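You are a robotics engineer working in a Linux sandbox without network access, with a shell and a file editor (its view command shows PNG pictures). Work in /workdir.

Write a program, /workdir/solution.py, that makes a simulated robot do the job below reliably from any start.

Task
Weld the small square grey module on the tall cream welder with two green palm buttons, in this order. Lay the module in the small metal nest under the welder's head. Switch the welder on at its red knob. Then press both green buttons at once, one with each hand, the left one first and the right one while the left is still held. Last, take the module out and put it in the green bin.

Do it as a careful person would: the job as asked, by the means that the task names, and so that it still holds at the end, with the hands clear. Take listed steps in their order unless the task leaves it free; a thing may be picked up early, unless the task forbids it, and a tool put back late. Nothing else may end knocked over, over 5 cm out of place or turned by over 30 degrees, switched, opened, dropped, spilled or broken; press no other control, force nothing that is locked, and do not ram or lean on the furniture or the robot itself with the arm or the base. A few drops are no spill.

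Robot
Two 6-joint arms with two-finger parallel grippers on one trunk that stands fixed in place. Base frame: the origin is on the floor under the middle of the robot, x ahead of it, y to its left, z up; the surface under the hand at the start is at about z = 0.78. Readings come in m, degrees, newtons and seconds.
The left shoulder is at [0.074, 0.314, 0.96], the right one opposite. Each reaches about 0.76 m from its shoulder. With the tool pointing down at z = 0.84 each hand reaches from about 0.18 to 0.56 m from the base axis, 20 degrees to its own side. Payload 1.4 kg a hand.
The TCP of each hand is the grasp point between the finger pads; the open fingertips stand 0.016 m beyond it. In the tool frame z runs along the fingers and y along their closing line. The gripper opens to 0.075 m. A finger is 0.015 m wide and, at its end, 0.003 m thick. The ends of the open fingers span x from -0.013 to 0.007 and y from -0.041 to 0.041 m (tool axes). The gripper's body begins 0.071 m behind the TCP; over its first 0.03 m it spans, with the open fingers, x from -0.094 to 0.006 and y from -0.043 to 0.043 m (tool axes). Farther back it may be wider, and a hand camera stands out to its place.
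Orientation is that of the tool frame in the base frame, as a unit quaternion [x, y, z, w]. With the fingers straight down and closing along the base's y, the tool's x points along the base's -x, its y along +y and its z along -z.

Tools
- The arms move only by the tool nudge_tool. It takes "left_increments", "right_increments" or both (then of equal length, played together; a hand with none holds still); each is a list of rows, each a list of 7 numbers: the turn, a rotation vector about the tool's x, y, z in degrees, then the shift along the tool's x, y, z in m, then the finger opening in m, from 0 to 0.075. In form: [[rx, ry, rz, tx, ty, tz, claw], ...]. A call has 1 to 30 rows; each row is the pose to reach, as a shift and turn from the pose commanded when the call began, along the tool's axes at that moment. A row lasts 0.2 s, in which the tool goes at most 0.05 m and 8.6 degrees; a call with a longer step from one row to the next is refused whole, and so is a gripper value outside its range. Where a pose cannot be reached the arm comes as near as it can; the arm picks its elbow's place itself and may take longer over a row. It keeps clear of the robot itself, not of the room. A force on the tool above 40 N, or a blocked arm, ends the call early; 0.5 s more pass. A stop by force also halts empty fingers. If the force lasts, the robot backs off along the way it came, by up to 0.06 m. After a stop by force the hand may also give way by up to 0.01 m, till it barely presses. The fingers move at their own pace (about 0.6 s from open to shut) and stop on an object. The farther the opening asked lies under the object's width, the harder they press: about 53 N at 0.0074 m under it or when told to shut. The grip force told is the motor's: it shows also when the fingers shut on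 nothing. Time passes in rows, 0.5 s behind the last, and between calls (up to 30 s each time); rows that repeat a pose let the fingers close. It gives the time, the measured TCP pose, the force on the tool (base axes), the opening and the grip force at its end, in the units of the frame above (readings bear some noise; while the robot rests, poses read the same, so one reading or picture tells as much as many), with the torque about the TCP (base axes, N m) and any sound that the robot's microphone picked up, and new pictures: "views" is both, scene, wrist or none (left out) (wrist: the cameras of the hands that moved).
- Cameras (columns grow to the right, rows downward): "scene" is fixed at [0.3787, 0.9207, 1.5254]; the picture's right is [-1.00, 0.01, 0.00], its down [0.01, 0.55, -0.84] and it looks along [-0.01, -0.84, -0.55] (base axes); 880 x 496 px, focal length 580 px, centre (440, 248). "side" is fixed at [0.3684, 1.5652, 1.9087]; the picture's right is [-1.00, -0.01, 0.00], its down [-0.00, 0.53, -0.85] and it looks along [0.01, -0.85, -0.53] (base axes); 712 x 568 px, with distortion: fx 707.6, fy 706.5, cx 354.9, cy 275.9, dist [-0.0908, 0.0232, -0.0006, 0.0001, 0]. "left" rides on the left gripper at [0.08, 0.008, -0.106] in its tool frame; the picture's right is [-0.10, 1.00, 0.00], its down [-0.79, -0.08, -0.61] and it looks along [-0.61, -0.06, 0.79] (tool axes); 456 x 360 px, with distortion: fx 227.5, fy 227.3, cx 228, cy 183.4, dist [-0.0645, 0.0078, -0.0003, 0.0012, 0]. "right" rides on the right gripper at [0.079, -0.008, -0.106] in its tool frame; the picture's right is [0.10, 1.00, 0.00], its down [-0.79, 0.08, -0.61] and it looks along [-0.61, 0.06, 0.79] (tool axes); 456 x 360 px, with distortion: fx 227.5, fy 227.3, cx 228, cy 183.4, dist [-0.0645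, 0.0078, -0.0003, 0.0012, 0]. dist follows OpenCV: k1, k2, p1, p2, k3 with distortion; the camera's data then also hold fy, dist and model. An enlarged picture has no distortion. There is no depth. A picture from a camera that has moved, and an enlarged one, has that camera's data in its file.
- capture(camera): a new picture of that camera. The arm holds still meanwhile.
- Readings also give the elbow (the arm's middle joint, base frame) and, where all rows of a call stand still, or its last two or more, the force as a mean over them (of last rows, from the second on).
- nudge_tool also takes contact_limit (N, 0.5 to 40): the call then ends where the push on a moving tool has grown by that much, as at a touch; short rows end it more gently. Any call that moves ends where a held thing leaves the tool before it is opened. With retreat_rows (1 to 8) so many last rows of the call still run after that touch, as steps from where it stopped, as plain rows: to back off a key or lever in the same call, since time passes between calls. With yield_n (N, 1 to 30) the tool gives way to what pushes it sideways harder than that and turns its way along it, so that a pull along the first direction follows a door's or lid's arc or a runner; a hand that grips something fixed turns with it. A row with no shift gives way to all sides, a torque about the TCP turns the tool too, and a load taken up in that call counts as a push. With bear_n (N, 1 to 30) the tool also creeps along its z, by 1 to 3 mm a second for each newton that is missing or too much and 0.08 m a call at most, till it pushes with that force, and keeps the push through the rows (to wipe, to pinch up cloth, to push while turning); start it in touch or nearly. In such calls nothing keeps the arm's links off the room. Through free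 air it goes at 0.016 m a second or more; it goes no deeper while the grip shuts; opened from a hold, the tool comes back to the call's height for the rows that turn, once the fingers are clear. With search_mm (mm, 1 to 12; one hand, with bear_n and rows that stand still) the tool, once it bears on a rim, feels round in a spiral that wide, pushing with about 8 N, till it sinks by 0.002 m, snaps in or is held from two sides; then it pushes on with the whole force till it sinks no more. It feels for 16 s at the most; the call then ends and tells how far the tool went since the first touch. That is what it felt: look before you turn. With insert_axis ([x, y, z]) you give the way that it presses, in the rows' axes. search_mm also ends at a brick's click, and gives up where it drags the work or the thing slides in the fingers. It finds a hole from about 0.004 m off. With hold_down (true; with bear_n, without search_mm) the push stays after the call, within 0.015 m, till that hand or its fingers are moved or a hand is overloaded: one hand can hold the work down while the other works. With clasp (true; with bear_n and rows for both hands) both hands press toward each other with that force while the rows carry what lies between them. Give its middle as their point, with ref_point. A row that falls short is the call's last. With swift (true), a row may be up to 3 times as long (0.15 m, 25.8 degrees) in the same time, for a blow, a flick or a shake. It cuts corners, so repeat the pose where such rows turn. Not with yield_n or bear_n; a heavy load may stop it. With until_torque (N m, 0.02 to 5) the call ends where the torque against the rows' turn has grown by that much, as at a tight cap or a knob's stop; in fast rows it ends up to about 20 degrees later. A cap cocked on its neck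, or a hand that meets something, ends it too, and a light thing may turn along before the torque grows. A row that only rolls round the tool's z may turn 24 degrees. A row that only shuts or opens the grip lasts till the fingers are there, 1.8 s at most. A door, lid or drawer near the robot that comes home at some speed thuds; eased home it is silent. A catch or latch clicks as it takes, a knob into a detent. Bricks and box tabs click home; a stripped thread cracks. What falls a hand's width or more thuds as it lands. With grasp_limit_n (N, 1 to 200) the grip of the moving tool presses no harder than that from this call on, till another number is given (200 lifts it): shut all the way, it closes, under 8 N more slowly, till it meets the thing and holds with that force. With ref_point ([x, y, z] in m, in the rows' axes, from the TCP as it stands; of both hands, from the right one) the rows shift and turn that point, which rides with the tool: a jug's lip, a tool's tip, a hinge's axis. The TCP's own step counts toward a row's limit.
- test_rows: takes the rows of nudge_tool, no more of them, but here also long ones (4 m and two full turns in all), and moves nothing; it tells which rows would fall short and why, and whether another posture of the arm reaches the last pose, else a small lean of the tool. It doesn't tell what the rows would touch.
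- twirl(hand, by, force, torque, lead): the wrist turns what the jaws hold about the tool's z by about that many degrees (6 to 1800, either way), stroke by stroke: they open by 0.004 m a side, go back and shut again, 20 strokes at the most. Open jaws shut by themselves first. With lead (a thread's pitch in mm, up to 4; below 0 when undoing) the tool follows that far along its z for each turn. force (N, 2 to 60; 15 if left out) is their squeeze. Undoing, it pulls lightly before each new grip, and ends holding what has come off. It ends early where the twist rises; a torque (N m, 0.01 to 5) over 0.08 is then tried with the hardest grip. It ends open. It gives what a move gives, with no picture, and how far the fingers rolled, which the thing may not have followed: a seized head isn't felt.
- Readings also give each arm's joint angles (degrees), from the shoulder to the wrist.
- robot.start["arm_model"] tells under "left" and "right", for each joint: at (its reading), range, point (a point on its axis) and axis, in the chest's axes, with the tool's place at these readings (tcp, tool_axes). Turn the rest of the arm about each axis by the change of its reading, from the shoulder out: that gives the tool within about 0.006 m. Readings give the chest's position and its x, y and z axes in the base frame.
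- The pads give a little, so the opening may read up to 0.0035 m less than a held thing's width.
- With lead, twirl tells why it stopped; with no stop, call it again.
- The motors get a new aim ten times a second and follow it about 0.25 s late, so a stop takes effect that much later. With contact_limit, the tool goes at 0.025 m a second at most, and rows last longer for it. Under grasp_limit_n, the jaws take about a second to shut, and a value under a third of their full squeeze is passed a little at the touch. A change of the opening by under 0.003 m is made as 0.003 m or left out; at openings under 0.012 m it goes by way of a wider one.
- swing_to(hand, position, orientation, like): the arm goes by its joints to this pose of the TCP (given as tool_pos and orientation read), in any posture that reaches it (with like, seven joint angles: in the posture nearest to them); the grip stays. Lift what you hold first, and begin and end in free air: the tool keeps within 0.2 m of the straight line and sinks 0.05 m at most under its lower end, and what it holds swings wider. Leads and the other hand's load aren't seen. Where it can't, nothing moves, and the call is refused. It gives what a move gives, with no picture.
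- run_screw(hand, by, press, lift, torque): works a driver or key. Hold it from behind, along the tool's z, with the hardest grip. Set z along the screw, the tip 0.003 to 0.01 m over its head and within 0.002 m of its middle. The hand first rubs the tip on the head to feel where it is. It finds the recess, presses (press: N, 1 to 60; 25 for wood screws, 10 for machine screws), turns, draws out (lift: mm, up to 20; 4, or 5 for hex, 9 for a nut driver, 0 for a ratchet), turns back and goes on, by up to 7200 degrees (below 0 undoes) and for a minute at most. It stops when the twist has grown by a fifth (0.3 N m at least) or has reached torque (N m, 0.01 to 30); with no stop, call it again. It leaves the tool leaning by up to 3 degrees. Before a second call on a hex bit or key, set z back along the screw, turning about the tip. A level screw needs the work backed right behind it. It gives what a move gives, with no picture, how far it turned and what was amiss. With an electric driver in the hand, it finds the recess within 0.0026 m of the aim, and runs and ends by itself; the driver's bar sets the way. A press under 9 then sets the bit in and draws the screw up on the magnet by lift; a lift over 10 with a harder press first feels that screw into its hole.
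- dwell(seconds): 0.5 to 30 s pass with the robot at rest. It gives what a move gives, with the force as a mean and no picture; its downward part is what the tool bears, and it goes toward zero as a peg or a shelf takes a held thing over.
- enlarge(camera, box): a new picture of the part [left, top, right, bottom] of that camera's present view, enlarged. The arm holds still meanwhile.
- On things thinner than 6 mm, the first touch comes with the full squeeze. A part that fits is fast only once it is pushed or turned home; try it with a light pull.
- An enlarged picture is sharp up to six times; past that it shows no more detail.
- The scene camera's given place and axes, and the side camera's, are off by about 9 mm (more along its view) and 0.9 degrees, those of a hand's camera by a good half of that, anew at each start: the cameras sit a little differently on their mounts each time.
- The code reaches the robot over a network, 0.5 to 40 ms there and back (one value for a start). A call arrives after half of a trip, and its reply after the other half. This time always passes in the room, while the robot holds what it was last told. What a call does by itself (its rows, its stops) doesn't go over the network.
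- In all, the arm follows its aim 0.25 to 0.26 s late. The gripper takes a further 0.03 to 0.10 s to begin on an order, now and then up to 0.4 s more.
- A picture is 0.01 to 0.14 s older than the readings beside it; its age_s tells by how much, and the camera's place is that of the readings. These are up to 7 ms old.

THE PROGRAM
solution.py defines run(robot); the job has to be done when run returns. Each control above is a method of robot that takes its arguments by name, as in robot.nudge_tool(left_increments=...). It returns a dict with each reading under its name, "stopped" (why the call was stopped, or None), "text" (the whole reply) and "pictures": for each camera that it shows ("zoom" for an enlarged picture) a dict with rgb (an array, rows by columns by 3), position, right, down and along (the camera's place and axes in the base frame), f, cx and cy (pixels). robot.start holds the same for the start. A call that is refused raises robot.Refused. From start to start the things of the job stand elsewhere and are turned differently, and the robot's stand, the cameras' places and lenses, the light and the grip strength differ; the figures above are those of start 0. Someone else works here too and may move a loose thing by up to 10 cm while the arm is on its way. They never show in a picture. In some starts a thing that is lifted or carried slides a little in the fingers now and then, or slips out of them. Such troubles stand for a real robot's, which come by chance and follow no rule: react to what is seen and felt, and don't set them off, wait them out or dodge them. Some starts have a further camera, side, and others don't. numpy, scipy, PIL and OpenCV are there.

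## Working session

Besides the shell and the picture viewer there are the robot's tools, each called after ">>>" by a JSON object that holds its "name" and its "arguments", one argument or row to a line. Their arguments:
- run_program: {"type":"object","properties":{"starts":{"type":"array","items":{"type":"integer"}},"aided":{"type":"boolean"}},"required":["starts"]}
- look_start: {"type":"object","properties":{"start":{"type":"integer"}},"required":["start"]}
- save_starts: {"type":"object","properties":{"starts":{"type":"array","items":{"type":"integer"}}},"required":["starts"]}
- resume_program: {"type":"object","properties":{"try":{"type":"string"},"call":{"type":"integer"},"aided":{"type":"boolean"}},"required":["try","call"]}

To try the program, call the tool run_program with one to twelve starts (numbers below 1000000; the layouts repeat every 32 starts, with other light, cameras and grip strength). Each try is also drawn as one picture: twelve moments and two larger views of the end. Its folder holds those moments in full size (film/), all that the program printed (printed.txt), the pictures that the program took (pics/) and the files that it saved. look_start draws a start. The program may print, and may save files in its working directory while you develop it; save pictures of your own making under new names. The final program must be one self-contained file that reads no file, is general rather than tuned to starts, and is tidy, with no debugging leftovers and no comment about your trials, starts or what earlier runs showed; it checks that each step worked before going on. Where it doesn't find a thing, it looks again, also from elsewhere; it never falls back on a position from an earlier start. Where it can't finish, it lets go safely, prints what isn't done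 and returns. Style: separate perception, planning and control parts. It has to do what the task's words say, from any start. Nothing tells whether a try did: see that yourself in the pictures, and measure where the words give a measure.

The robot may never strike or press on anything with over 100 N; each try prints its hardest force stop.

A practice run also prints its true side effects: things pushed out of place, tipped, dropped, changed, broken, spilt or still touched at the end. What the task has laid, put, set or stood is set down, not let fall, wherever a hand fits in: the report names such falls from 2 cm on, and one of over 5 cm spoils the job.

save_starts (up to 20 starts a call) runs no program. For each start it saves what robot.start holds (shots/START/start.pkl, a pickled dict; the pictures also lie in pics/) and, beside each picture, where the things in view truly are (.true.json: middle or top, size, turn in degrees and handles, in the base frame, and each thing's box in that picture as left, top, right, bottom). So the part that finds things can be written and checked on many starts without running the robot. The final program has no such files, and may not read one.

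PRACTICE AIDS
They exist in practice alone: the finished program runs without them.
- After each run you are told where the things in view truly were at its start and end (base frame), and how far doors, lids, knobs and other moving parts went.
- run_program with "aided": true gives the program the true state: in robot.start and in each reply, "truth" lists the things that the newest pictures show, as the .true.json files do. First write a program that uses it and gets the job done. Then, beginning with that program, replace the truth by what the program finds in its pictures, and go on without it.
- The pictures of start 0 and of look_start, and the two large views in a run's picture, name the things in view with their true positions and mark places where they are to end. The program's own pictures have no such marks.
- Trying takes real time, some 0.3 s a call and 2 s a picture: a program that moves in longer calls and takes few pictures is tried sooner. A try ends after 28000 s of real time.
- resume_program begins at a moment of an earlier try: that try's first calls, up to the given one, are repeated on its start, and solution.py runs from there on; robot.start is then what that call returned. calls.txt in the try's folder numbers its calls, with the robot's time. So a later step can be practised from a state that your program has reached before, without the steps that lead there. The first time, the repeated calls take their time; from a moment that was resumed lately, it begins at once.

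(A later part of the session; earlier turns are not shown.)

```bash
cd /workdir && ls && wc -l src/*.py && cat build.sh && cat src/f_plan.py
```

```text
__pycache__
ba.py
build.sh
debug.py
dev.py
dump.py
e1.py
e2.py
e3.py
e4.py
e5.py
e6.py
exp.py
geo.py
geo2.py
geo3.py
geo4.py
geo5.py
lg.sh
lib.py
mont.py
old
pics
runs
shots
slips.py
sm.sh
solution.py
src
start0
sub.py
t1.py
t10.py
t11.py
t12.py
t13.py
t14.py
t15.py
t16.py
t17.py
t18.py
t19.py
t2.py
t20.py
t21.py
t22.py
t23.py
t24.py
t25.py
t26.py
t27.py
t3.py
t30.py
t31.py
t32.py
t33.py
t34.py
t35.py
t36.py
t37.py
t38.py
t4.py
t5.py
t6.py
t7.py
t8.py
t9.py
tmp
x1.py
x2.py
x3.py
x4.py
  104 src/a_geom.py
  182 src/b_model.py
  253 src/c_fit.py
  212 src/d_find.py
   98 src/e_kin.py
  366 src/f_plan.py
  178 src/g_hand.py
  215 src/h_look.py
  337 src/i_job.py
 1945 total
#!/bin/sh
cd /workdir; if [ "$1" = final ]; then cat src/*.py > solution.py; else cat src/*.py debug.py $1 > solution.py; fi; python3 -m py_compile solution.py


# ---------------------------------------------------------------- planning: room, routes and grips

ARM_RADIUS = 0.05
AMPLE_ROOM, LEAST_ROOM = 0.02, 0.003
AMPLE_SLACK = np.radians(12)
RELEASE_OPENING = 0.064
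TIP_GAP, NEST_TIP_GAP, EDGE_TIP_GAP = 0.005, 0.0075, 0.032
NEST_TILT, NEST_SETBACKS = 66.5, (0.017, 0.022, 0.027)
FREE_TILTS = (25.0, 31.0, 36.0, 40.0, 44.0, 49.0, 52.0)
EDGE_TILTS = (-20.0, -5.0, 10.0, 25.0, 40.0, 52.0, NEST_TILT)
RELEASE_COSTS = {0: 0.0, 30: 0.2, 45: 0.5, 62: 0.8, ON_EDGE: 4.0, FACE_DOWN: 10.0}
STAGE_X, PORCH_X = -0.133, -0.115
BIN_DOUBT = 0.15
REGRASP_COST = 0.3
KNOB_OPENING, KNOB_HOVER = 0.04, 0.06
BUTTON_HOVER = 0.03


def skin(solids, spacing=0.01):
    """Points that cover the surfaces of convex solids."""
    points = []
    for corners in solids:
        for triangle in corners[ConvexHull(corners).simplices]:
            count = int(np.ptp(triangle, axis=0).max() / (0.6 * spacing)) + 1
            mixes = [(a, b, count - a - b) for a in range(count + 1) for b in range(count + 1 - a)]
            points.append(np.array(mixes) @ triangle / count)
    points = np.vstack(points)
    return np.vstack([*solids, points[np.unique(np.rint(points / spacing), axis=0, return_index=True)[1]]])


@functools.cache
def hand_skin(width):
    return skin([*gripper_solids(width), *camera_solids()])


def box_distance(points, pose, boxes, resting):
    """How far points are from boxes at pose. Resting points may come down onto a box as near as they like."""
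    local = apply(inverse(pose), points).astype(np.float32)
    nearest = np.full(points.shape[:-1], np.inf, np.float32)
    for low, high in np.sort(np.float32(boxes), axis=2).transpose(0, 2, 1):
        gaps = np.maximum(np.maximum(low - local, local - high), 0)
        squares = np.einsum("...i,...i->...", gaps, gaps)
        nearest = np.minimum(nearest, np.where(resting & (local[..., 2] > high[2] - 0.001), np.inf, squares))
    return np.sqrt(nearest)


class Scene:
    """What is known about the workplace."""

    def __init__(self, hands, welder):
        self.hands, self.welder = hands, welder
        self.module = self.bin = self.edge = None
        self.knob, self.stance = 0.0, FACE_UP
        self.fallen = self.ever_fallen = False
        self.clutter = np.zeros(grid(*TABLE_PATCH, 0, CELL).shape[:2], bool)

    def local(self, pose):
        return inverse(self.welder) @ pose

    def nearer_hand(self, place):
        """The hand on this place's side of the welder; the left one looks after what is in front of it."""
        return self.hands["left" if apply(inverse(self.welder), place)[1] > -0.12 else "right"]

    def note_table(self, edge, seen, odd):
        if self.edge is None:
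            self.edge = edge
        cells = grid(*TABLE_PATCH, 0, CELL)
        self.clutter = np.where(seen, odd, self.clutter) & (cells[..., 0] > self.table_box()[0][0] + 0.02)
        if self.bin is not None:
            self.clutter &= np.any(np.abs(apply(inverse(self.local(self.bin)), cells)[..., :2]) > BIN_HALF, axis=-1)

    def table_box(self):
        front = TABLE_PATCH[0][0] if self.edge is None else self.edge
        return (front, 1.0), (-2.0, 2.0), (-0.2, -NEST_HEIGHT)

    def clutter_distance(self, points):
        """Clutter is only judged by colour, so it is shunned but never rules a move out."""
        local = apply(inverse(self.welder), points)
        cells = (local[..., :2] - [TABLE_PATCH[0][0], TABLE_PATCH[1][0]]) / CELL
        flat = cv2.distanceTransform((~self.clutter).astype(np.uint8), cv2.DIST_L2, 3) * CELL
        beside = map_coordinates(flat, np.moveaxis(cells, -1, 0), order=0, mode="nearest")
        return np.maximum(np.hypot(beside, np.maximum(local[..., 2] + NEST_HEIGHT - CLUTTER_TOP, 0)), LEAST_ROOM)

    def room(self, hand, poses, width, grip=None, working=False):
        """For each pose of a hand its distance from all else, and the slack of its joints.

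        grip is that of a carried module. A working hand may have its fingertips at a surface or round the module.
        """
        poses = np.asarray(poses)
        slack, balls = hand.arm.posture([hand.calibration.read(pose) for pose in poses])
        distance, reached = np.zeros(len(poses)), slack > -1
        shape = hand_skin(round(width, 3))
        if grip is not None:
            shape = np.vstack([shape, apply(inverse(grip), skin([module_solid(self.stance)]))])
        points = np.concatenate([shape @ poses[:, :3, :3].transpose(0, 2, 1) + poses[:, None, :3, 3], balls], 1)[reached]
        resting = np.r_[shape[:, 2] > -0.025, np.zeros(balls.shape[1], bool)] & working
        radii = np.r_[np.zeros(len(shape)), np.full(balls.shape[1], ARM_RADIUS)]
        things = [(self.welder, [*welder_boxes(), self.table_box()]), (self.bin, bin_boxes())]
        things += [(other.pose, HAND_BOXES) for other in self.hands.values() if other is not hand and not working]
        if not working and grip is None:
            things.append((self.module, [module_box(self.stance)]))
        gaps = [box_distance(points, pose, boxes, resting) for pose, boxes in things if pose is not None]
        distance[reached] = (np.minimum(np.min(gaps, axis=0), self.clutter_distance(points)) - radii).min(axis=1)
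        return distance, slack

    def cost(self, hand, ways, width, grip=None, working=True):
        """Rates ways, each a few poses that a hand passes: 0 with room and reach to spare, inf if impossible."""
        distance, slack = (values.reshape(len(ways), -1).min(axis=1)
                           for values in self.room(hand, np.concatenate(ways), width, grip, working))
        cost = 4 * np.maximum(1 - distance / AMPLE_ROOM, 0) ** 2 + np.maximum(1 - slack / AMPLE_SLACK, 0) ** 2
        return np.where((distance >= LEAST_ROOM) & (slack >= 0), cost, np.inf)

    def from_bin(self, points):
        """How far points are from the ground that the bin stands on, seen from above."""
        if self.bin is None:
            return np.full(len(points), np.inf)
        return np.linalg.norm(np.maximum(np.abs(apply(inverse(self.bin), points)[:, :2]) - BIN_HALF, 0), axis=1)

    def exposure(self, hand, corners):
        """How far a hand goes low beside the bin, which may have been moved, or carries the module over the welder."""
        points = np.array(in_steps([hand.pose, *corners], 0.01, 90))[:, :3, 3]
        exposed = (self.from_bin(points) < BIN_DOUBT) & (points[:, 2] < TABLE_Z + BIN_TOP + 0.03)
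        if hand.grip is not None:
            local = apply(inverse(self.welder), points)
            exposed |= (local[:, 0] > PORCH_X) & (np.abs(local[:, 1]) < BASE_BOX[1][1] + MODULE_HALF)
        return np.linalg.norm(np.diff(points[:, :2], axis=0), axis=1) @ exposed[1:]

    def route(self, hand, goal):
        """Corners of a free way to goal, as little exposed, as low and as direct as there is room for.

        The way should keep as much room as there is at its ends, and gain some if there is hardly any.
        """
        ends = [self.local(hand.pose), self.local(goal)]
        width = hand.opening if hand.grip is None else 2 * MODULE_HALF
        at_ends = self.room(hand, [hand.pose, goal], width, hand.grip)[0]
        fronts = (np.inf, STAGE_X - 0.01) if hand.grip is not None else (np.inf, -0.16, -0.26)
        routes = [[goal]]
        for rise, front in itertools.product((0, 0.02, 0.05, 0.09, 0.15), fronts):
            height = max(end[2, 3] for end in ends) + rise
            over = [frame([min(end[0, 3], front), end[1, 3], height], end[:3, :3]) for end in ends]
            routes.append([self.welder @ over[0], self.welder @ over[1], goal])
        best = (-np.inf, None)
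        for corners in sorted(routes, key=lambda corners: self.exposure(hand, corners) // 0.03):
            poses = np.array(in_steps([hand.pose, *corners], 0.015, 6.0))
            distance, slack = self.room(hand, poses, width, hand.grip)
            from_ends = np.linalg.norm(poses[:, None, :3, 3] - [hand.pose[:3, 3], goal[:3, 3]], axis=-1)
            wanted = np.clip((at_ends + 0.2 * from_ends).min(axis=1), 0, np.clip(at_ends.min(), 0.01, AMPLE_ROOM))
            spare = (distance - wanted).min() + 0.002
            if slack.min() > -1 and spare >= 0:
                return corners
            if slack.min() > -1 and spare > best[0] and np.all(distance[wanted > 0.004] > 0):
                best = (spare, corners)
        return best[1]

    def heading(self, hand, place):
        """The yaw in which a hand's arm points at a place."""
        way = place - hand.arm.points[0]
        return np.degrees(np.arctan2(way[1], way[0]))

    def solids(self):
        """The welder and the bin as convex solids in the base frame."""
        things = [(self.welder, welder_boxes()), (self.bin, bin_boxes())]
        return [apply(pose, box(*sides)) for pose, boxes in things if pose is not None for sides in boxes]

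    def viewpoints(self, hand, place, distance):
        """Different poses from which a hand's camera has a place in the clear ahead of the fingertips, best first."""
        yaw = 0.5 * self.heading(hand, place)
        choices = list(itertools.product((1.0, 1.4, 2.0), (5, 18, 30, 42), (0, -20, 20, -40, 40)))
        poses = [tool_frame(place, yaw + turn, tilt) @ frame((0, 0, -distance * far)) for far, tilt, turn in choices]
        costs = np.abs(np.subtract(choices, (1, 28, 0))) @ [0.6, 0.01, 0.005]
        costs += self.cost(hand, [[pose] for pose in poses], hand.opening, working=False)
        marks = place + box((-MODULE_HALF, 0, MODULE_HALF), (-MODULE_HALF, MODULE_HALF), (0.005, MODULE_TOP))
        planes = [planes_of(solid) for solid in self.solids()]
        costs += [3 * hidden_by((pose @ hand.mount)[:3, 3], marks, planes).mean() for pose in poses]
        chosen = []
        for index in np.argsort(costs):
            if np.isfinite(costs[index]) and all(gap_between(poses[index], other)[0] > 0.07 for other in chosen):
                chosen.append(poses[index])
        return chosen

    def approach(self, spot, grip):
        """The poses by which a hand comes down to the module at spot, the last one being the grip."""
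        pose = spot @ grip
        if self.on_welder(spot):
            lifted = shifted(pose, [0, 0, 0.016])
            back = max(self.local(spot)[0, 3] - PORCH_X, 0.05)
            return [shifted(lifted, -back * spot[:3, 0]), lifted, pose]
        height = BIN_TOP + 0.018 if self.in_bin(spot) else 0.036
        return [shifted(pose, [0, 0, height * part]) for part in (1, 0)]

    def laid(self, pose):
        """The module's pose if it rests on whatever is under this pose; near a step, on the nearer of its levels."""
        x, y, z = self.local(pose)[:3, 3]
        levels = [max((zs[1] for xs, ys, zs in (BASE_BOX, NEST_BOX)
                       if xs[0] - margin < x < xs[1] + margin and abs(y) < ys[1] + margin), default=-NEST_HEIGHT)
                  for margin in (-0.008, 0.008)]
        flat = upright(apply(self.welder, [x, y, min(levels, key=lambda level: abs(level - z))]), yaw_of(pose))
        return shifted(flat, [0, 0, BIN_FLOOR_Z * self.in_bin(flat)])

    def on_welder(self, spot):
        return apply(self.local(spot), module_solid(self.stance))[:, 2].min() + NEST_HEIGHT > BASE_HEIGHT / 2

    def in_bin(self, spot):
        if self.bin is None:
            return False
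        inside = (inverse(self.bin) @ spot)[:3, 3]
        return bool(np.all(np.abs(inside[:2]) < BIN_FLOOR) and inside[2] < BIN_TOP / 2)

    def in_nest(self, spot, tolerance):
        local = self.local(spot)
        square = self.stance == FACE_UP and abs(wrap(yaw_of(local), 90)) < 6
        return bool(square and np.all(np.abs(local[:3, 3]) < (tolerance, tolerance, 0.01)))


def grip_at(tilt, setback, gap):
    """The tool's pose in the module's frame, with the fingertips just clear of what the module lies on."""
    lean = np.radians(tilt)
    return tool_frame([-setback, 0, 0.016 * np.cos(lean) + 0.006 * np.sin(lean) + gap], 0, tilt)


NEST_GRIPS = [grip_at(NEST_TILT, setback, NEST_TIP_GAP) for setback in NEST_SETBACKS]
FREE_GRIPS = [grip_at(tilt, 0.008 * np.sin(np.radians(tilt)), TIP_GAP) for tilt in FREE_TILTS]
EDGE_GRIPS = [grip_at(tilt, 0.008 * np.sin(np.radians(tilt)), EDGE_TIP_GAP) for tilt in EDGE_TILTS]


def quarter_turns(spot, within=80):
    """The module's frame as seen from each of its sides, if that way is within so many degrees of straight ahead."""
    turns = [spot @ upright((0, 0, 0), 90 * quarter) for quarter in range(4)]
    return [turn for turn in turns if abs(yaw_of(turn)) <= within]


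def bin_spots(scene):
    """Places for the module on the bin's floor."""
    places = itertools.product(np.arange(-0.045, 0.046, 0.009), (0, -0.012, 0.012, -0.024, 0.024), (BIN_FLOOR_Z,))
    yaws = wrap(yaw_of(scene.bin) + np.arange(0, 180, 15), 180)
    return [upright(apply(scene.bin, place), yaw) for place in places for yaw in yaws if abs(yaw) < 50]


def stage_spots(scene, yaws=(0, -15, 15)):
    """Places on the table in front of the welder where the module can be set down to change grip or hand."""
    return [scene.welder @ upright((STAGE_X, y, -NEST_HEIGHT), yaw)
            for y in np.arange(-0.24, 0.25, 0.04) for yaw in yaws]


def crowding_costs(scene, spots):
    """The module is better set down well away from the bin."""
    return 4 * np.maximum(1 - scene.from_bin(np.array(spots)[:, :3, 3]) / BIN_DOUBT, 0) ** 2


@dataclass
class Transfer:
    """One pick and place of the module; source and target are its frames as the hand sees them."""
    hand: object
    grip: np.ndarray
    source: np.ndarray
    target: np.ndarray
    cost: float
    end_stance: int


def taking_costs(scene, hand, grip, spots):
    return scene.cost(hand, [scene.approach(spot, grip) for spot in spots], WIDE_OPEN)


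def putting_costs(scene, hand, grip, spots):
    return scene.cost(hand, [scene.approach(spot, grip) for spot in spots], RELEASE_OPENING, grip)


def carrying_costs(spot, others):
    return np.array([REGRASP_COST + 2 * gap_between(spot, other)[0] for other in others])


def best_transfer(scene, hand, grip, targets, costs):
    """The cheapest transfer with this hand and grip, given what it costs to end at each of the targets."""
    sources = quarter_turns(scene.module)
    taking = taking_costs(scene, hand, grip, sources)
    costs = costs + carrying_costs(scene.module, targets) + grip_cost(grip)
    cost = taking.min() + costs.min()
    return Transfer(hand, grip, sources[np.argmin(taking)], targets[np.argmin(costs)], cost, scene.stance)


def cheapest(transfers):
    return min((transfer for transfer in transfers if np.isfinite(transfer.cost)),
               key=lambda transfer: transfer.cost, default=None)


def tilt_of(pose):
    return np.degrees(np.arccos(-pose[2, 2]))


def grip_cost(grip):
    """Upright grips are preferred, as they keep the camera off the table, and those near the module's middle."""
    return 0.7 * (1 + grip[2, 2]) + 200 * max(-grip[0, 3] - NEST_SETBACKS[0], 0)


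def plan_transfer(scene, targets, grips):
    """The next transfer that takes the module to one of the targets, straight or by way of the table."""
    stages, transfers = stage_spots(scene), []
    onward = np.full(len(stages), np.inf)
    for hand, grip in itertools.product(scene.hands.values(), grips):
        putting = putting_costs(scene, hand, grip, targets)
        if np.isfinite(putting.min()):
            transfers.append(best_transfer(scene, hand, grip, targets, putting))
            rest = 1.5 * carrying_costs(targets[np.argmin(putting)], stages) + putting.min() + grip_cost(grip)
            onward = np.minimum(onward, taking_costs(scene, hand, grip, stages) + rest)
    onward += crowding_costs(scene, stages)
    first_grips = NEST_GRIPS if scene.on_welder(scene.module) else FREE_GRIPS
    for hand, grip in itertools.product(scene.hands.values(), first_grips):
        transfers.append(best_transfer(scene, hand, grip, stages, putting_costs(scene, hand, grip, stages) + onward))
    return cheapest(transfers)


def plan_righting(scene):
    """The next transfer that brings an overturned module nearer to lying face up, by tipping the hand that holds it.

    It is let go on the table, either flat, or on edge, or leaning so far that it sinks back onto its bottom.
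    """
    flat = scene.on_welder(scene.module)
    if scene.stance == ON_EDGE:
        sources = [(scene.module, ON_EDGE), (scene.module @ upright((0, 0, 0), 180), -ON_EDGE)]
        grips = EDGE_GRIPS[-1:] if flat else EDGE_GRIPS[:-1]
    else:
        sources = [(source, -FACE_DOWN) for source in quarter_turns(scene.module)]
        grips = NEST_GRIPS[1:2] + ([] if flat else FREE_GRIPS[::2])
    spots, transfers = stage_spots(scene, range(-140, 141, 20)), []
    for hand, grip, (source, angle) in itertools.product(scene.hands.values(), grips, sources):
        taking = taking_costs(scene, hand, grip, [source])[0]
        for release, penalty in RELEASE_COSTS.items():
            change = tipped(np.copysign(release, angle)) @ inverse(tipped(angle))
            if np.isfinite(taking) and release <= scene.stance and tilt_of(change @ grip) < NEST_TILT + 1:
                targets = [spot @ change for spot in spots]
                costs = putting_costs(scene, hand, grip, targets) + carrying_costs(source, spots)
                costs += taking + penalty + crowding_costs(scene, spots)
                stance = FACE_UP if release < TOPPLING_ANGLE else release
                transfers.append(Transfer(hand, grip, source, targets[np.argmin(costs)], costs.min(), stance))
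    return cheapest(transfers)


def plan_putting(scene, hand, spots, costs=0.0):
    """Those of the spots where a hand can set down the module that it holds, best first."""
    costs = costs + putting_costs(scene, hand, hand.grip, spots) + carrying_costs(hand.pose, spots)
    return [spots[index] for index in np.argsort(costs) if np.isfinite(costs[index])]


def plan_parking(scene, hand):
    spots = stage_spots(scene)
    return plan_putting(scene, hand, spots, crowding_costs(scene, spots))


def plan_turn(scene):
    """The hand that reaches the knob best, and its pose with the fingers round the knob's bar."""
    start, end = (scene.welder @ tool_frame(KNOB, 0, 90, roll) for roll in (0, KNOB_ON))
    poses = [pose @ frame((0, 0, -back)) for pose in (start, end) for back in (0, KNOB_HOVER)]
    return max(scene.hands.values(), key=lambda hand: scene.room(hand, poses, KNOB_OPENING)[1].min()), start


def plan_press(scene, hand):
    """The pose in which a hand's shut fingertips touch the top of its button, or None."""
    top = apply(scene.welder, BUTTONS[hand.side])
    choices = list(itertools.product(range(20, 81, 6), (0, -12, 12, -24, 24)))
    poses = [tool_frame(top, scene.heading(hand, top) + turn, tilt) @ frame(-FINGERTIP) for tilt, turn in choices]
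    costs = scene.cost(hand, [[shifted(pose, [0, 0, BUTTON_HOVER]), pose] for pose in poses], 0.0)
    costs += np.abs(choices) @ [0.006, 0.002]
    return poses[np.argmin(costs)] if np.isfinite(costs.min()) else None
```

```bash
cd /workdir && cat src/h_look.py src/i_job.py
```

```text
# ---------------------------------------------------------------- control: going to look

NEAR, FAR = 0.11, 0.22
LOOKOUTS = ((-0.07, 0.2), (-0.17, 0.03), (-0.07, 0.42), (-0.02, -0.36), (-0.13, -0.15))


def go(scene, hand, goal):
    """Take a hand to goal by a free way."""
    corners = scene.route(hand, goal)
    if corners is None:
        raise Trouble(f"the {hand.side} hand has no free way")
    hand.move(corners)


def rest(scene, hands):
    """Draw hands back from the work."""
    for hand in hands:
        goal = tool_frame([0.3, 0.4 * hand.outward, TABLE_Z + 0.22], 0, 15)
        if gap_between(hand.pose, goal)[0] > 0.04:
            go(scene, hand, goal)


def make_room(scene, hand):
    rest(scene, [other for other in scene.hands.values() if other is not hand])


def visit(scene, hand, poses):
    """Go in turn to each of the poses that the hand has a free way to."""
    for pose in poses:
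        make_room(scene, hand)
        corners = scene.route(hand, pose)
        if corners is not None:
            hand.move(corners)
            yield pose


def calibrate_camera(scene, hand):
    """Find how the camera sits on the hand from where it sees the fingers against the table."""
    places = ((0.3, 0), (0.36, 25), (0.22, -10))
    poses = [scene.welder @ tool_frame([-0.22, hand.outward * y, 0.13], hand.outward * yaw, 10) for y, yaw in places]
    for _ in visit(scene, hand, poses):
        sight = hand.look(apply(hand.pose, box((-0.03, 0.015), (-0.06, 0.06), (0.0, 0.016))))
        fit = fit_near(finger_parts(hand.width), Sight(sight.views, sight.camera), hand.pose,
                       np.repeat([0.006, 0.008], 3), pivot=hand.mount, search=5)
        if fit.support > GOOD_FIT:
            hand.mount = inverse(fit.pose) @ sight.camera
            return
    print(f"The {hand.side} fingers weren't made out; going by the camera's given place.")


def fit_welder(scene, hand, sight, search):
    if scene.module is not None and hand.grip is None:
        sight = sight.without([module_solid(scene.stance)], scene.module, 0.006)
    parts = welder_parts(scene.knob, from_low=scene.local(sight.camera)[2, 3] < 0.08)
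    fit = fit_near(parts, sight, scene.welder, hand.calibration.doubt(hand.pose), scene.local(hand.pose), search)
    return fit if fit.support > GOOD_FIT and fit.count >= 30 else None


def register(scene, hand, sight, search=2.5):
    """Correct a hand's calibration, and the sight, by where the welder shows; tells whether it did show."""
    fit = fit_welder(scene, hand, sight, search)
    if fit is not None:
        hand.calibration.add(hand.read, scene.welder @ inverse(fit.pose) @ hand.pose)
        sight.camera = hand.pose @ hand.mount
    return fit is not None


def face_welder(scene, hand):
    """Bring a hand before the welder and tie its readings to it; the first hand also settles where the welder is."""
    places = ((-0.2, 0.1, 0.2, -20, 38), (-0.23, 0.0, 0.17, 0, 42), (-0.24, 0.2, 0.22, -35, 35))
    poses = [scene.welder @ tool_frame([x, hand.outward * y, z], hand.outward * yaw, tilt)
             for x, y, z, yaw, tilt in places]
    for _ in visit(scene, hand, poses):
        sight = hand.look()
        fit = fit_welder(scene, hand, sight, 12)
        if fit is None:
            continue
        if not any(other.calibration.samples for other in scene.hands.values()):
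            turn = yaw_of(fit.pose) if abs(yaw_of(fit.pose)) > 10 else 0.0
            scene.welder = upright([*fit.pose[:2, 3], TABLE_Z + NEST_HEIGHT], turn)
        hand.calibration.add(hand.read, scene.welder @ inverse(fit.pose) @ hand.pose)
        register(scene, hand, hand.look(apply(scene.welder, box((-0.07, 0.04), (-0.135, 0.135), (-0.01, 0.01)))))
        return True
    return False


def find_welder(robot, hands):
    """The scene round the welder, with both hands tied to it."""
    for hand in hands.values():
        hand.move([shifted(hand.pose, [-0.03, 0, 0.08])])
    pictures = robot.start["pictures"]
    fixed = [name for name in pictures if name not in hands]
    for attempt in range(3):
        sights = [Sight([View(pictures[name])], View(pictures[name]).pose) for name in fixed]
        sights += [hand.look() for hand in hands.values() if attempt]
        doubts = [1.5] * len(fixed) + [6.0] * len(hands)
        for welder in spot_welder(sights, doubts)[max(0, attempt - 1):][:1]:
            scene = Scene(hands, welder)
            for hand in hands.values():
                hand.calibration = Calibration()
            for hand in hands.values():
                calibrate_camera(scene, hand)
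                if not face_welder(scene, hand):
                    break
            else:
                return scene
            rest(scene, hands.values())
        pictures = {name: robot.capture(camera=name)["pictures"][name] for name in fixed}
    raise Trouble("the welder wasn't found")


def fit_module(scene, sight, guess, turns, search=0.0):
    """The module's pose near guess, trying it turned by each of turns; None if it doesn't show there.

    Once it has fallen it may lie on any side, and its stance is noted too.
    """
    guesses = [guess @ upright((0, 0, 0), turn) for turn in turns]
    sight = sight.without(scene.solids(), np.eye(4), -0.002)
    fits = fit_face_up(sight, guesses, search) or (fit_overturned(sight, guesses) if scene.ever_fallen else [])
    for fit, stance in sorted(fits, key=lambda pair: -pair[0].merit()):
        if gap_between(fit.pose, scene.laid(fit.pose))[0] < 0.012:
            scene.stance = stance
            return fit.pose
    return None


def survey(scene, hand):
    """Look at the table from where the hand is, and note what shows of its edge, bin, module and clutter.

    Returns the places where the bin may be, if it is still unknown and didn't show well enough.
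    """
    sight = hand.look()
    register(scene, hand, sight)
    table = sight.without([box(*sides) for sides in welder_boxes()], scene.welder, 0.004)
    glimpses = spot_bin(table, scene.welder) if scene.bin is None else []
    for place in glimpses:
        if scene.bin is None:
            scene.bin = fit_bin(table, upright(place, 0), np.arange(0, 180, 7.5))
    for height in (0, BASE_HEIGHT, NEST_HEIGHT):
        for place in spot_module(sight, scene.welder, height, scene.ever_fallen):
            guess = scene.laid(upright(place, 0))
            if scene.module is None and abs(guess[2, 3] - place[2]) < 0.006:
                found = fit_module(scene, sight, guess, range(0, 180, 30))
                scene.module = None if found is None else scene.laid(found)
    if scene.bin is not None:
        table = table.without([slab(*BIN_HALF, 0.01, (0, BIN_TOP))], scene.bin, 0.012)
    if scene.module is not None:
        table = table.without([module_solid(scene.stance)], scene.module, 0.012)
    scene.note_table(*map_table(table, scene.welder))
    return glimpses if scene.bin is None else []


def survey_at(scene, place, attempt):
    """Survey a place with the nearer hand, from another side at each attempt."""
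    hand = scene.nearer_hand(place)
    for _ in visit(scene, hand, scene.viewpoints(hand, place, FAR)[attempt:attempt + 1]):
        return survey(scene, hand)
    return []


def search(scene, first=()):
    """Look round till the module, the bin and the table's edge are known, beginning at the places first."""
    places = [*first, *(apply(scene.welder, [x, y, -NEST_HEIGHT]) for x, y in LOOKOUTS)]
    for attempt, place in itertools.product(range(3), places):
        for glimpse in survey_at(scene, place, attempt)[:1]:
            survey_at(scene, glimpse, attempt)
        missing = [name for name in ("module", "bin", "edge") if getattr(scene, name) is None]
        if not missing:
            return
    raise Trouble(f"the {' and the '.join(missing)} couldn't be found")


def measure_module(scene, hand):
    """Note exactly where the module lies, as seen from where the hand is; tells whether it showed."""
    sight = hand.look(apply(scene.module, box((-0.045, 0.045), (-0.045, 0.045), module_box(scene.stance)[2])))
    tied = register(scene, hand, sight)
    found = fit_module(scene, sight, scene.module, (0, 90), search=3)
    if found is None:
        return False
    scene.module = scene.laid(found)
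    if not (tied and scene.on_welder(found)):
        hand.calibration.add(hand.read, shifted(hand.pose, scene.module[:3, 3] - found[:3, 3]))
    return True


def find_bin_again(scene, hand):
    """Note where the bin stands now, as seen from where the hand is or else from farther back."""
    for back in (0, 0.05, 0.05):
        if back:
            go(scene, hand, shifted(hand.pose, [-back, 0, back]))
        found = fit_bin(hand.look(), scene.bin, np.arange(-15, 16, 7.5) if not back else np.arange(0, 180, 7.5))
        if found is not None:
            scene.bin = found
            return
    raise Trouble("the bin isn't where it was")


def search_anew(scene):
    """Forget where the loose things are and find them again, beginning where they were."""
    places = [pose[:3, 3] for pose in (scene.module, scene.bin) if pose is not None]
    scene.module = scene.bin = None
    search(scene, places)


def inspect_module(scene, hand=None):
    """Check from close by that the module is where it should be, and search for it if it isn't."""
    for _ in range(2):
        hand = hand or scene.nearer_hand(scene.module[:3, 3])
        for _ in visit(scene, hand, scene.viewpoints(hand, scene.module[:3, 3], NEAR)[:2]):
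            if measure_module(scene, hand):
                return
        search_anew(scene)
        hand = None


# ---------------------------------------------------------------- control: handling the module

GRIP_NEWTONS = 45.0
MOST_TRANSFERS = 12
NEST_AIM, NEST_PLAY = 0.004, 0.0075
CLOSE_BY, PUSH_DRIFT = 0.03, 0.003


def tie_to_welder(scene, hand):
    """Correct a hand's calibration by a close look at the welder; tells whether it showed."""
    return register(scene, hand, hand.look(apply(scene.welder, box((-0.07, 0.04), (-0.135, 0.135), (-0.01, 0.12)))))


def face_nest(scene, hand, pose):
    """Go to a pose before the nest, and tie the hand to the welder there or else from a little higher."""
    for rise in (0, 0.02, 0.04):
        go(scene, hand, shifted(pose, [-rise, 0, rise]))
        if tie_to_welder(scene, hand):
            return hand.move([pose], SLOW) if rise else None
    raise Trouble(f"the {hand.side} hand's camera didn't make out the welder")


def hover(scene, transfer):
    """Bring the open hand near the module for a last look; returns the module's frame as it shows then.

    The flattest grips bring the camera down to the table, so for them the module is seen from a steeper pose.
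    """
    hand, stance, flat = transfer.hand, scene.stance, tilt_of(transfer.grip) > max(FREE_TILTS) + 1
    make_room(scene, hand)
    if flat and scene.on_welder(transfer.source):
        face_nest(scene, hand, scene.approach(transfer.source, transfer.grip)[0])
        return transfer.source
    pose = scene.approach(transfer.source, FREE_GRIPS[-1] if flat else transfer.grip)[0]
    if not any(measure_module(scene, hand) for _ in visit(scene, hand, [pose, shifted(pose, [-0.02, 0, 0.03])])):
        raise Trouble("the module isn't where it was")
    source = min(quarter_turns(scene.module, 180), key=lambda turn: gap_between(turn, transfer.source)[1])
    if scene.stance != stance or np.any(np.greater(gap_between(source, transfer.source), (0.012, 10))):
        raise Trouble("the module has been moved")
    if flat:
        hand.move(scene.approach(source, transfer.grip)[:1], SLOW)
        tie_to_welder(scene, hand)
    return source


def take(scene, transfer):
    """Grip the module and lift it."""
    hand, source = transfer.hand, hover(scene, transfer)
    *above, down = scene.approach(source, transfer.grip)
    hand.reach(above)
    if hand.feel(down) > 0.007:
        raise Trouble("the fingers met something on their way down")
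    hand.set_opening(0.0, grasp_limit_n=GRIP_NEWTONS)
    if hand.width > HELD_WIDTHS[1]:
        hand.set_opening(WIDE_OPEN)
        hand.reach([shifted(hand.pose, [0, 0, 0.004])])
        hand.set_opening(0.0, grasp_limit_n=GRIP_NEWTONS)
    if not hand.holds():
        raise Trouble("the fingers didn't shut on the module")
    ahead, _, height = (inverse(source) @ hand.pose)[:3, 3]
    hand.carry(frame([ahead, 0, height], transfer.grip[:3, :3]))
    above = scene.approach(source, hand.grip)[:-1]
    draw_back(hand, above[-1:] if gap_between(source, transfer.target)[0] < CLOSE_BY / 2 else above)


def draw_back(hand, above):
    hand.reach(above[-1:], 0.005)
    if len(above) > 1:
        hand.move(above[:1], SLOW)


def lower(hand, pose):
    """Lower the held module till it stands on something, which should be at pose; tells how far off the hand is.

    The soft arm slides away from its shoulder as it pushes down, so it aims a little short.
    """
    away = pose[:2, 3] - hand.arm.points[0][:2]
    for depth in (0.006, 0.013, 0.025, 0.04):
        if hand.feel(shifted(pose, [*-PUSH_DRIFT * away / np.linalg.norm(away), -depth])) > 0.0035:
            return hand.pose[:3, 3] - pose[:3, 3]
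    raise Trouble("there is nothing under the module")


def release(scene, hand):
    hand.relax()
    scene.module, scene.fallen = scene.laid(hand.pose @ inverse(hand.grip)), False
    hand.set_opening(RELEASE_OPENING)
    hand.carry(None)


def set_down(scene, hand, spot, tolerance):
    """Stand the held module within tolerance of spot, let go and draw back."""
    *above, down = scene.approach(spot, hand.grip)
    hand.reach(above[-1:], min(tolerance, 0.004))
    miss = lower(hand, down)
    for _ in range(2):
        if np.linalg.norm(miss[:2]) > tolerance + 0.001:
            hand.relax()
            hand.reach([shifted(down, [0, 0, miss[2] + 0.008])])
            miss = lower(hand, down)
    if miss[2] > 0.015:
        raise Trouble("something is in the way under the module")
    release(scene, hand)
    draw_back(hand, [shifted(pose, [*miss[:2], max(miss[2], 0)]) for pose in above])
    hand.set_opening(WIDE_OPEN)


def over_bin(scene, hand, spot):
    """Bring the held module over spot in the bin, or over a new one if the bin has been moved; returns the spot."""
    for _ in range(4):
        go(scene, hand, scene.approach(spot, hand.grip)[0])
        before = scene.bin
        find_bin_again(scene, hand)
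        spot = scene.bin @ inverse(before) @ spot
        if gap_between(hand.pose, scene.approach(spot, hand.grip)[0])[0] < 0.02 and scene.in_bin(spot):
            return spot
        spot = next(iter(plan_putting(scene, hand, bin_spots(scene))), None)
        if spot is None:
            break
    raise Trouble("the bin is out of reach with this grip")


def put(scene, hand, spot):
    """Carry the held module to spot and leave it there."""
    if scene.on_welder(spot) and gap_between(hand.pose, spot @ hand.grip)[0] < CLOSE_BY:
        return set_down(scene, hand, spot, 0.002)
    if scene.on_welder(spot):
        face_nest(scene, hand, scene.approach(spot, hand.grip)[0])
        return set_down(scene, hand, spot, 0.002)
    if scene.in_bin(spot):
        return set_down(scene, hand, over_bin(scene, hand, spot), 0.008)
    go(scene, hand, scene.approach(spot, hand.grip)[0])
    set_down(scene, hand, spot, 0.008)


def park(scene, hand):
    """Set the held module down at a free place on the table or, failing that, right where it is."""
    hand.relax()
    with contextlib.suppress(Trouble):
        here = scene.laid(hand.pose @ inverse(hand.grip))
        *above, _ = scene.approach(here, hand.grip)
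        if scene.on_welder(here) or hand.pose[2, 3] < above[-1][2, 3]:
            draw_back(hand, above)
    for spot in plan_parking(scene, hand)[:12:4]:
        with contextlib.suppress(Trouble):
            if hand.carrying():
                hand.relax()
                put(scene, hand, spot)
    with contextlib.suppress(Trouble):
        if hand.carrying():
            lower(hand, scene.laid(hand.pose @ inverse(hand.grip)) @ hand.grip)
            release(scene, hand)


def let_go(scene, hand):
    """After trouble: set the module down if it is still held, and raise the open hand."""
    if hand.carrying():
        park(scene, hand)
    if hand.grip is not None:
        scene.module = scene.laid(hand.pose @ inverse(hand.grip))
        scene.fallen = scene.ever_fallen = True
        hand.carry(None)
    hand.relax()
    hand.set_opening(WIDE_OPEN)
    hand.play([shifted(hand.aim, [0, 0, 0.012])])


def bring(scene, spots, grips, stances, arrived):
    """Take the module to one of spots(), in one of the stances, till arrived(tries) is seen to hold.

    A module that fell into place is taken up and set down again, if there is room for that.
    """
    for tries in range(MOST_TRANSFERS):
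        if arrived(tries) and not scene.fallen:
            break
        transfer = plan_transfer(scene, spots(), grips) if scene.stance in stances else plan_righting(scene)
        if transfer is None:
            break
        try:
            take(scene, transfer)
            put(scene, transfer.hand, transfer.target)
            scene.stance = transfer.end_stance
            inspect_module(scene, transfer.hand)
        except Trouble as trouble:
            print(f"Trying again: {trouble}.")
            let_go(scene, transfer.hand)
            search_anew(scene)
            inspect_module(scene)
    if not arrived(MOST_TRANSFERS):
        raise Trouble("the module couldn't be brought there")


def load_nest(scene):
    search(scene)
    inspect_module(scene)
    bring(scene, lambda: [scene.welder], NEST_GRIPS, (FACE_UP,),
          lambda tries: scene.in_nest(scene.module, min(NEST_AIM + 0.0005 * max(tries - 2, 0), NEST_PLAY)))


def unload_nest(scene):
    inspect_module(scene)
    bring(scene, lambda: bin_spots(scene), FREE_GRIPS, (FACE_UP, FACE_DOWN), lambda _: scene.in_bin(scene.module))


# ---------------------------------------------------------------- control: working the welder

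BAR_WIDTHS = (0.005, 0.02)
PUSHES = (2, 2, 2, 2.5, 2.5, 3, 3, 4, 4, 4)


def is_on(scene, hand, pose):
    """Look at the welder's front from before the knob, which pose grips, and note whether the welder is on."""
    for back in (0, 0, 0.03, 0.06):
        go(scene, hand, pose @ frame((0, 0, -KNOB_HOVER - back)))
        before = hand.pose
        sight = hand.look(apply(scene.welder, KNOB + box((0, 0.025), (-0.04, 0.04), (-0.04, 0.11))))
        if register(scene, hand, sight, search=7) and gap_between(before, hand.pose)[0] < 0.012:
            scene.knob = KNOB_ON if display_lit(sight, scene.welder) else 0.0
            return scene.knob == KNOB_ON
    raise Trouble("the knob wasn't made out")


def turn_knob(hand, pose, start, end):
    """Take the knob's bar at pose with the fingers rolled by start, roll them to end, let go and draw back."""
    hand.reach([pose @ frame((0, 0, -0.025))])
    there = hand.feel(pose) < 0.007
    straight = hand.aim
    if there:
        hand.roll(start)
        hand.set_opening(0.0, grasp_limit_n=GRIP_NEWTONS)
        if BAR_WIDTHS[0] < hand.width < BAR_WIDTHS[1]:
            hand.roll(end - start)
        hand.set_opening(KNOB_OPENING)
    back = frame((0, 0, -KNOB_HOVER))
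    hand.play(in_steps([hand.aim, hand.aim @ back], *SLOW) + [straight @ back])


def switch_on(scene):
    hand, pose = plan_turn(scene)
    turns = [(0, KNOB_ON + 3), (0, KNOB_ON + 7), (60, KNOB_ON + 7)]
    make_room(scene, hand)
    hand.set_opening(KNOB_OPENING)
    while not is_on(scene, hand, pose):
        if not turns:
            raise Trouble("the welder's display stays dark")
        turn_knob(hand, pose, *turns.pop(0))
    rest(scene, [hand])
    hand.set_opening(WIDE_OPEN)


def poise(scene, hand):
    """Bring a hand's shut fingertips close over its button; returns the pose in which they will touch it."""
    pose = plan_press(scene, hand)
    if pose is None:
        raise Trouble(f"the {hand.side} button is out of reach")
    go(scene, hand, shifted(pose, [0, 0, BUTTON_HOVER]) @ frame((0, 0, -0.03)))
    register(scene, hand, hand.look(apply(scene.welder, BUTTONS[hand.side] + box(*[(-0.03, 0.03)] * 2, (-0.02, 0)))))
    hand.set_opening(0.0, grasp_limit_n=20)
    hand.reach([shifted(pose, [0, 0, 0.012])], 0.004)
    return pose


def hold_button(hand, pose):
    """Push harder till the button clicks, then one step more, which keeps it down; tells all that was heard."""
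    hand.feel(pose)
    heard = hand.heard
    for newtons in PUSHES:
        clicked = "click" in heard
        stopped = hand.push_down(pose, newtons)
        heard += hand.heard
        if clicked or stopped or hand.pose[2, 3] < pose[2, 3] - 0.016:
            break
    return heard


def press_buttons(scene):
    """Hold the left button and press the right one; the thud of the welder's head tells that it has welded."""
    left, right = scene.hands["left"], scene.hands["right"]
    for _ in range(3):
        poses = {hand: poise(scene, hand) for hand in (left, right)}
        above = {hand: shifted(hand.aim, [0, 0, 0.02]) for hand in poses}
        held = "click" in hold_button(left, poses[left])
        welded = held and "thud" in hold_button(right, poses[right]) + right.wait(1.5)
        for hand in (right, left):
            hand.play(in_steps([hand.aim, above[hand]], *SLOW))
            hand.move([hand.pose @ frame((0, 0, -0.05))])
            hand.set_opening(WIDE_OPEN)
        if welded:
            return
        switch_on(scene)
    raise Trouble("the welder's head wasn't heard to come down")


# ---------------------------------------------------------------- the job

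STEPS = (("lay the module in the nest", load_nest), ("switch the welder on", switch_on),
         ("press both green buttons", press_buttons), ("put the module in the green bin", unload_nest))


def recover(scene):
    """Empty both hands, draw them back and take stock of the workplace anew."""
    for hand in scene.hands.values():
        let_go(scene, hand)
        rest(scene, [hand])
    for hand in scene.hands.values():
        face_welder(scene, hand)
    search_anew(scene)


def carry_out(scene, step):
    for _ in range(2):
        try:
            return step(scene)
        except (Trouble, scene.hands["left"].robot.Refused) as trouble:
            print(f"Beginning the step again: {trouble}.")
            recover(scene)
    return step(scene)


def run(robot):
    hands = {side: Hand(robot, side) for side in ("left", "right")}
    steps, scene = list(STEPS), None
    try:
        scene = find_welder(robot, hands)
        while steps:
            carry_out(scene, steps[0][1])
            print(f"Done: {steps.pop(0)[0]}.")
    except (Trouble, robot.Refused) as trouble:
        print(f"Stopped: {trouble}. Not done: {'; '.join(name for name, _ in steps)}.")
    for hand in hands.values() if scene is not None else ():
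        try:
            if steps:
                let_go(scene, hand)
            rest(scene, [hand])
        except (Trouble, robot.Refused) as trouble:
            print(f"The {hand.side} hand wasn't drawn back: {trouble}.")
```

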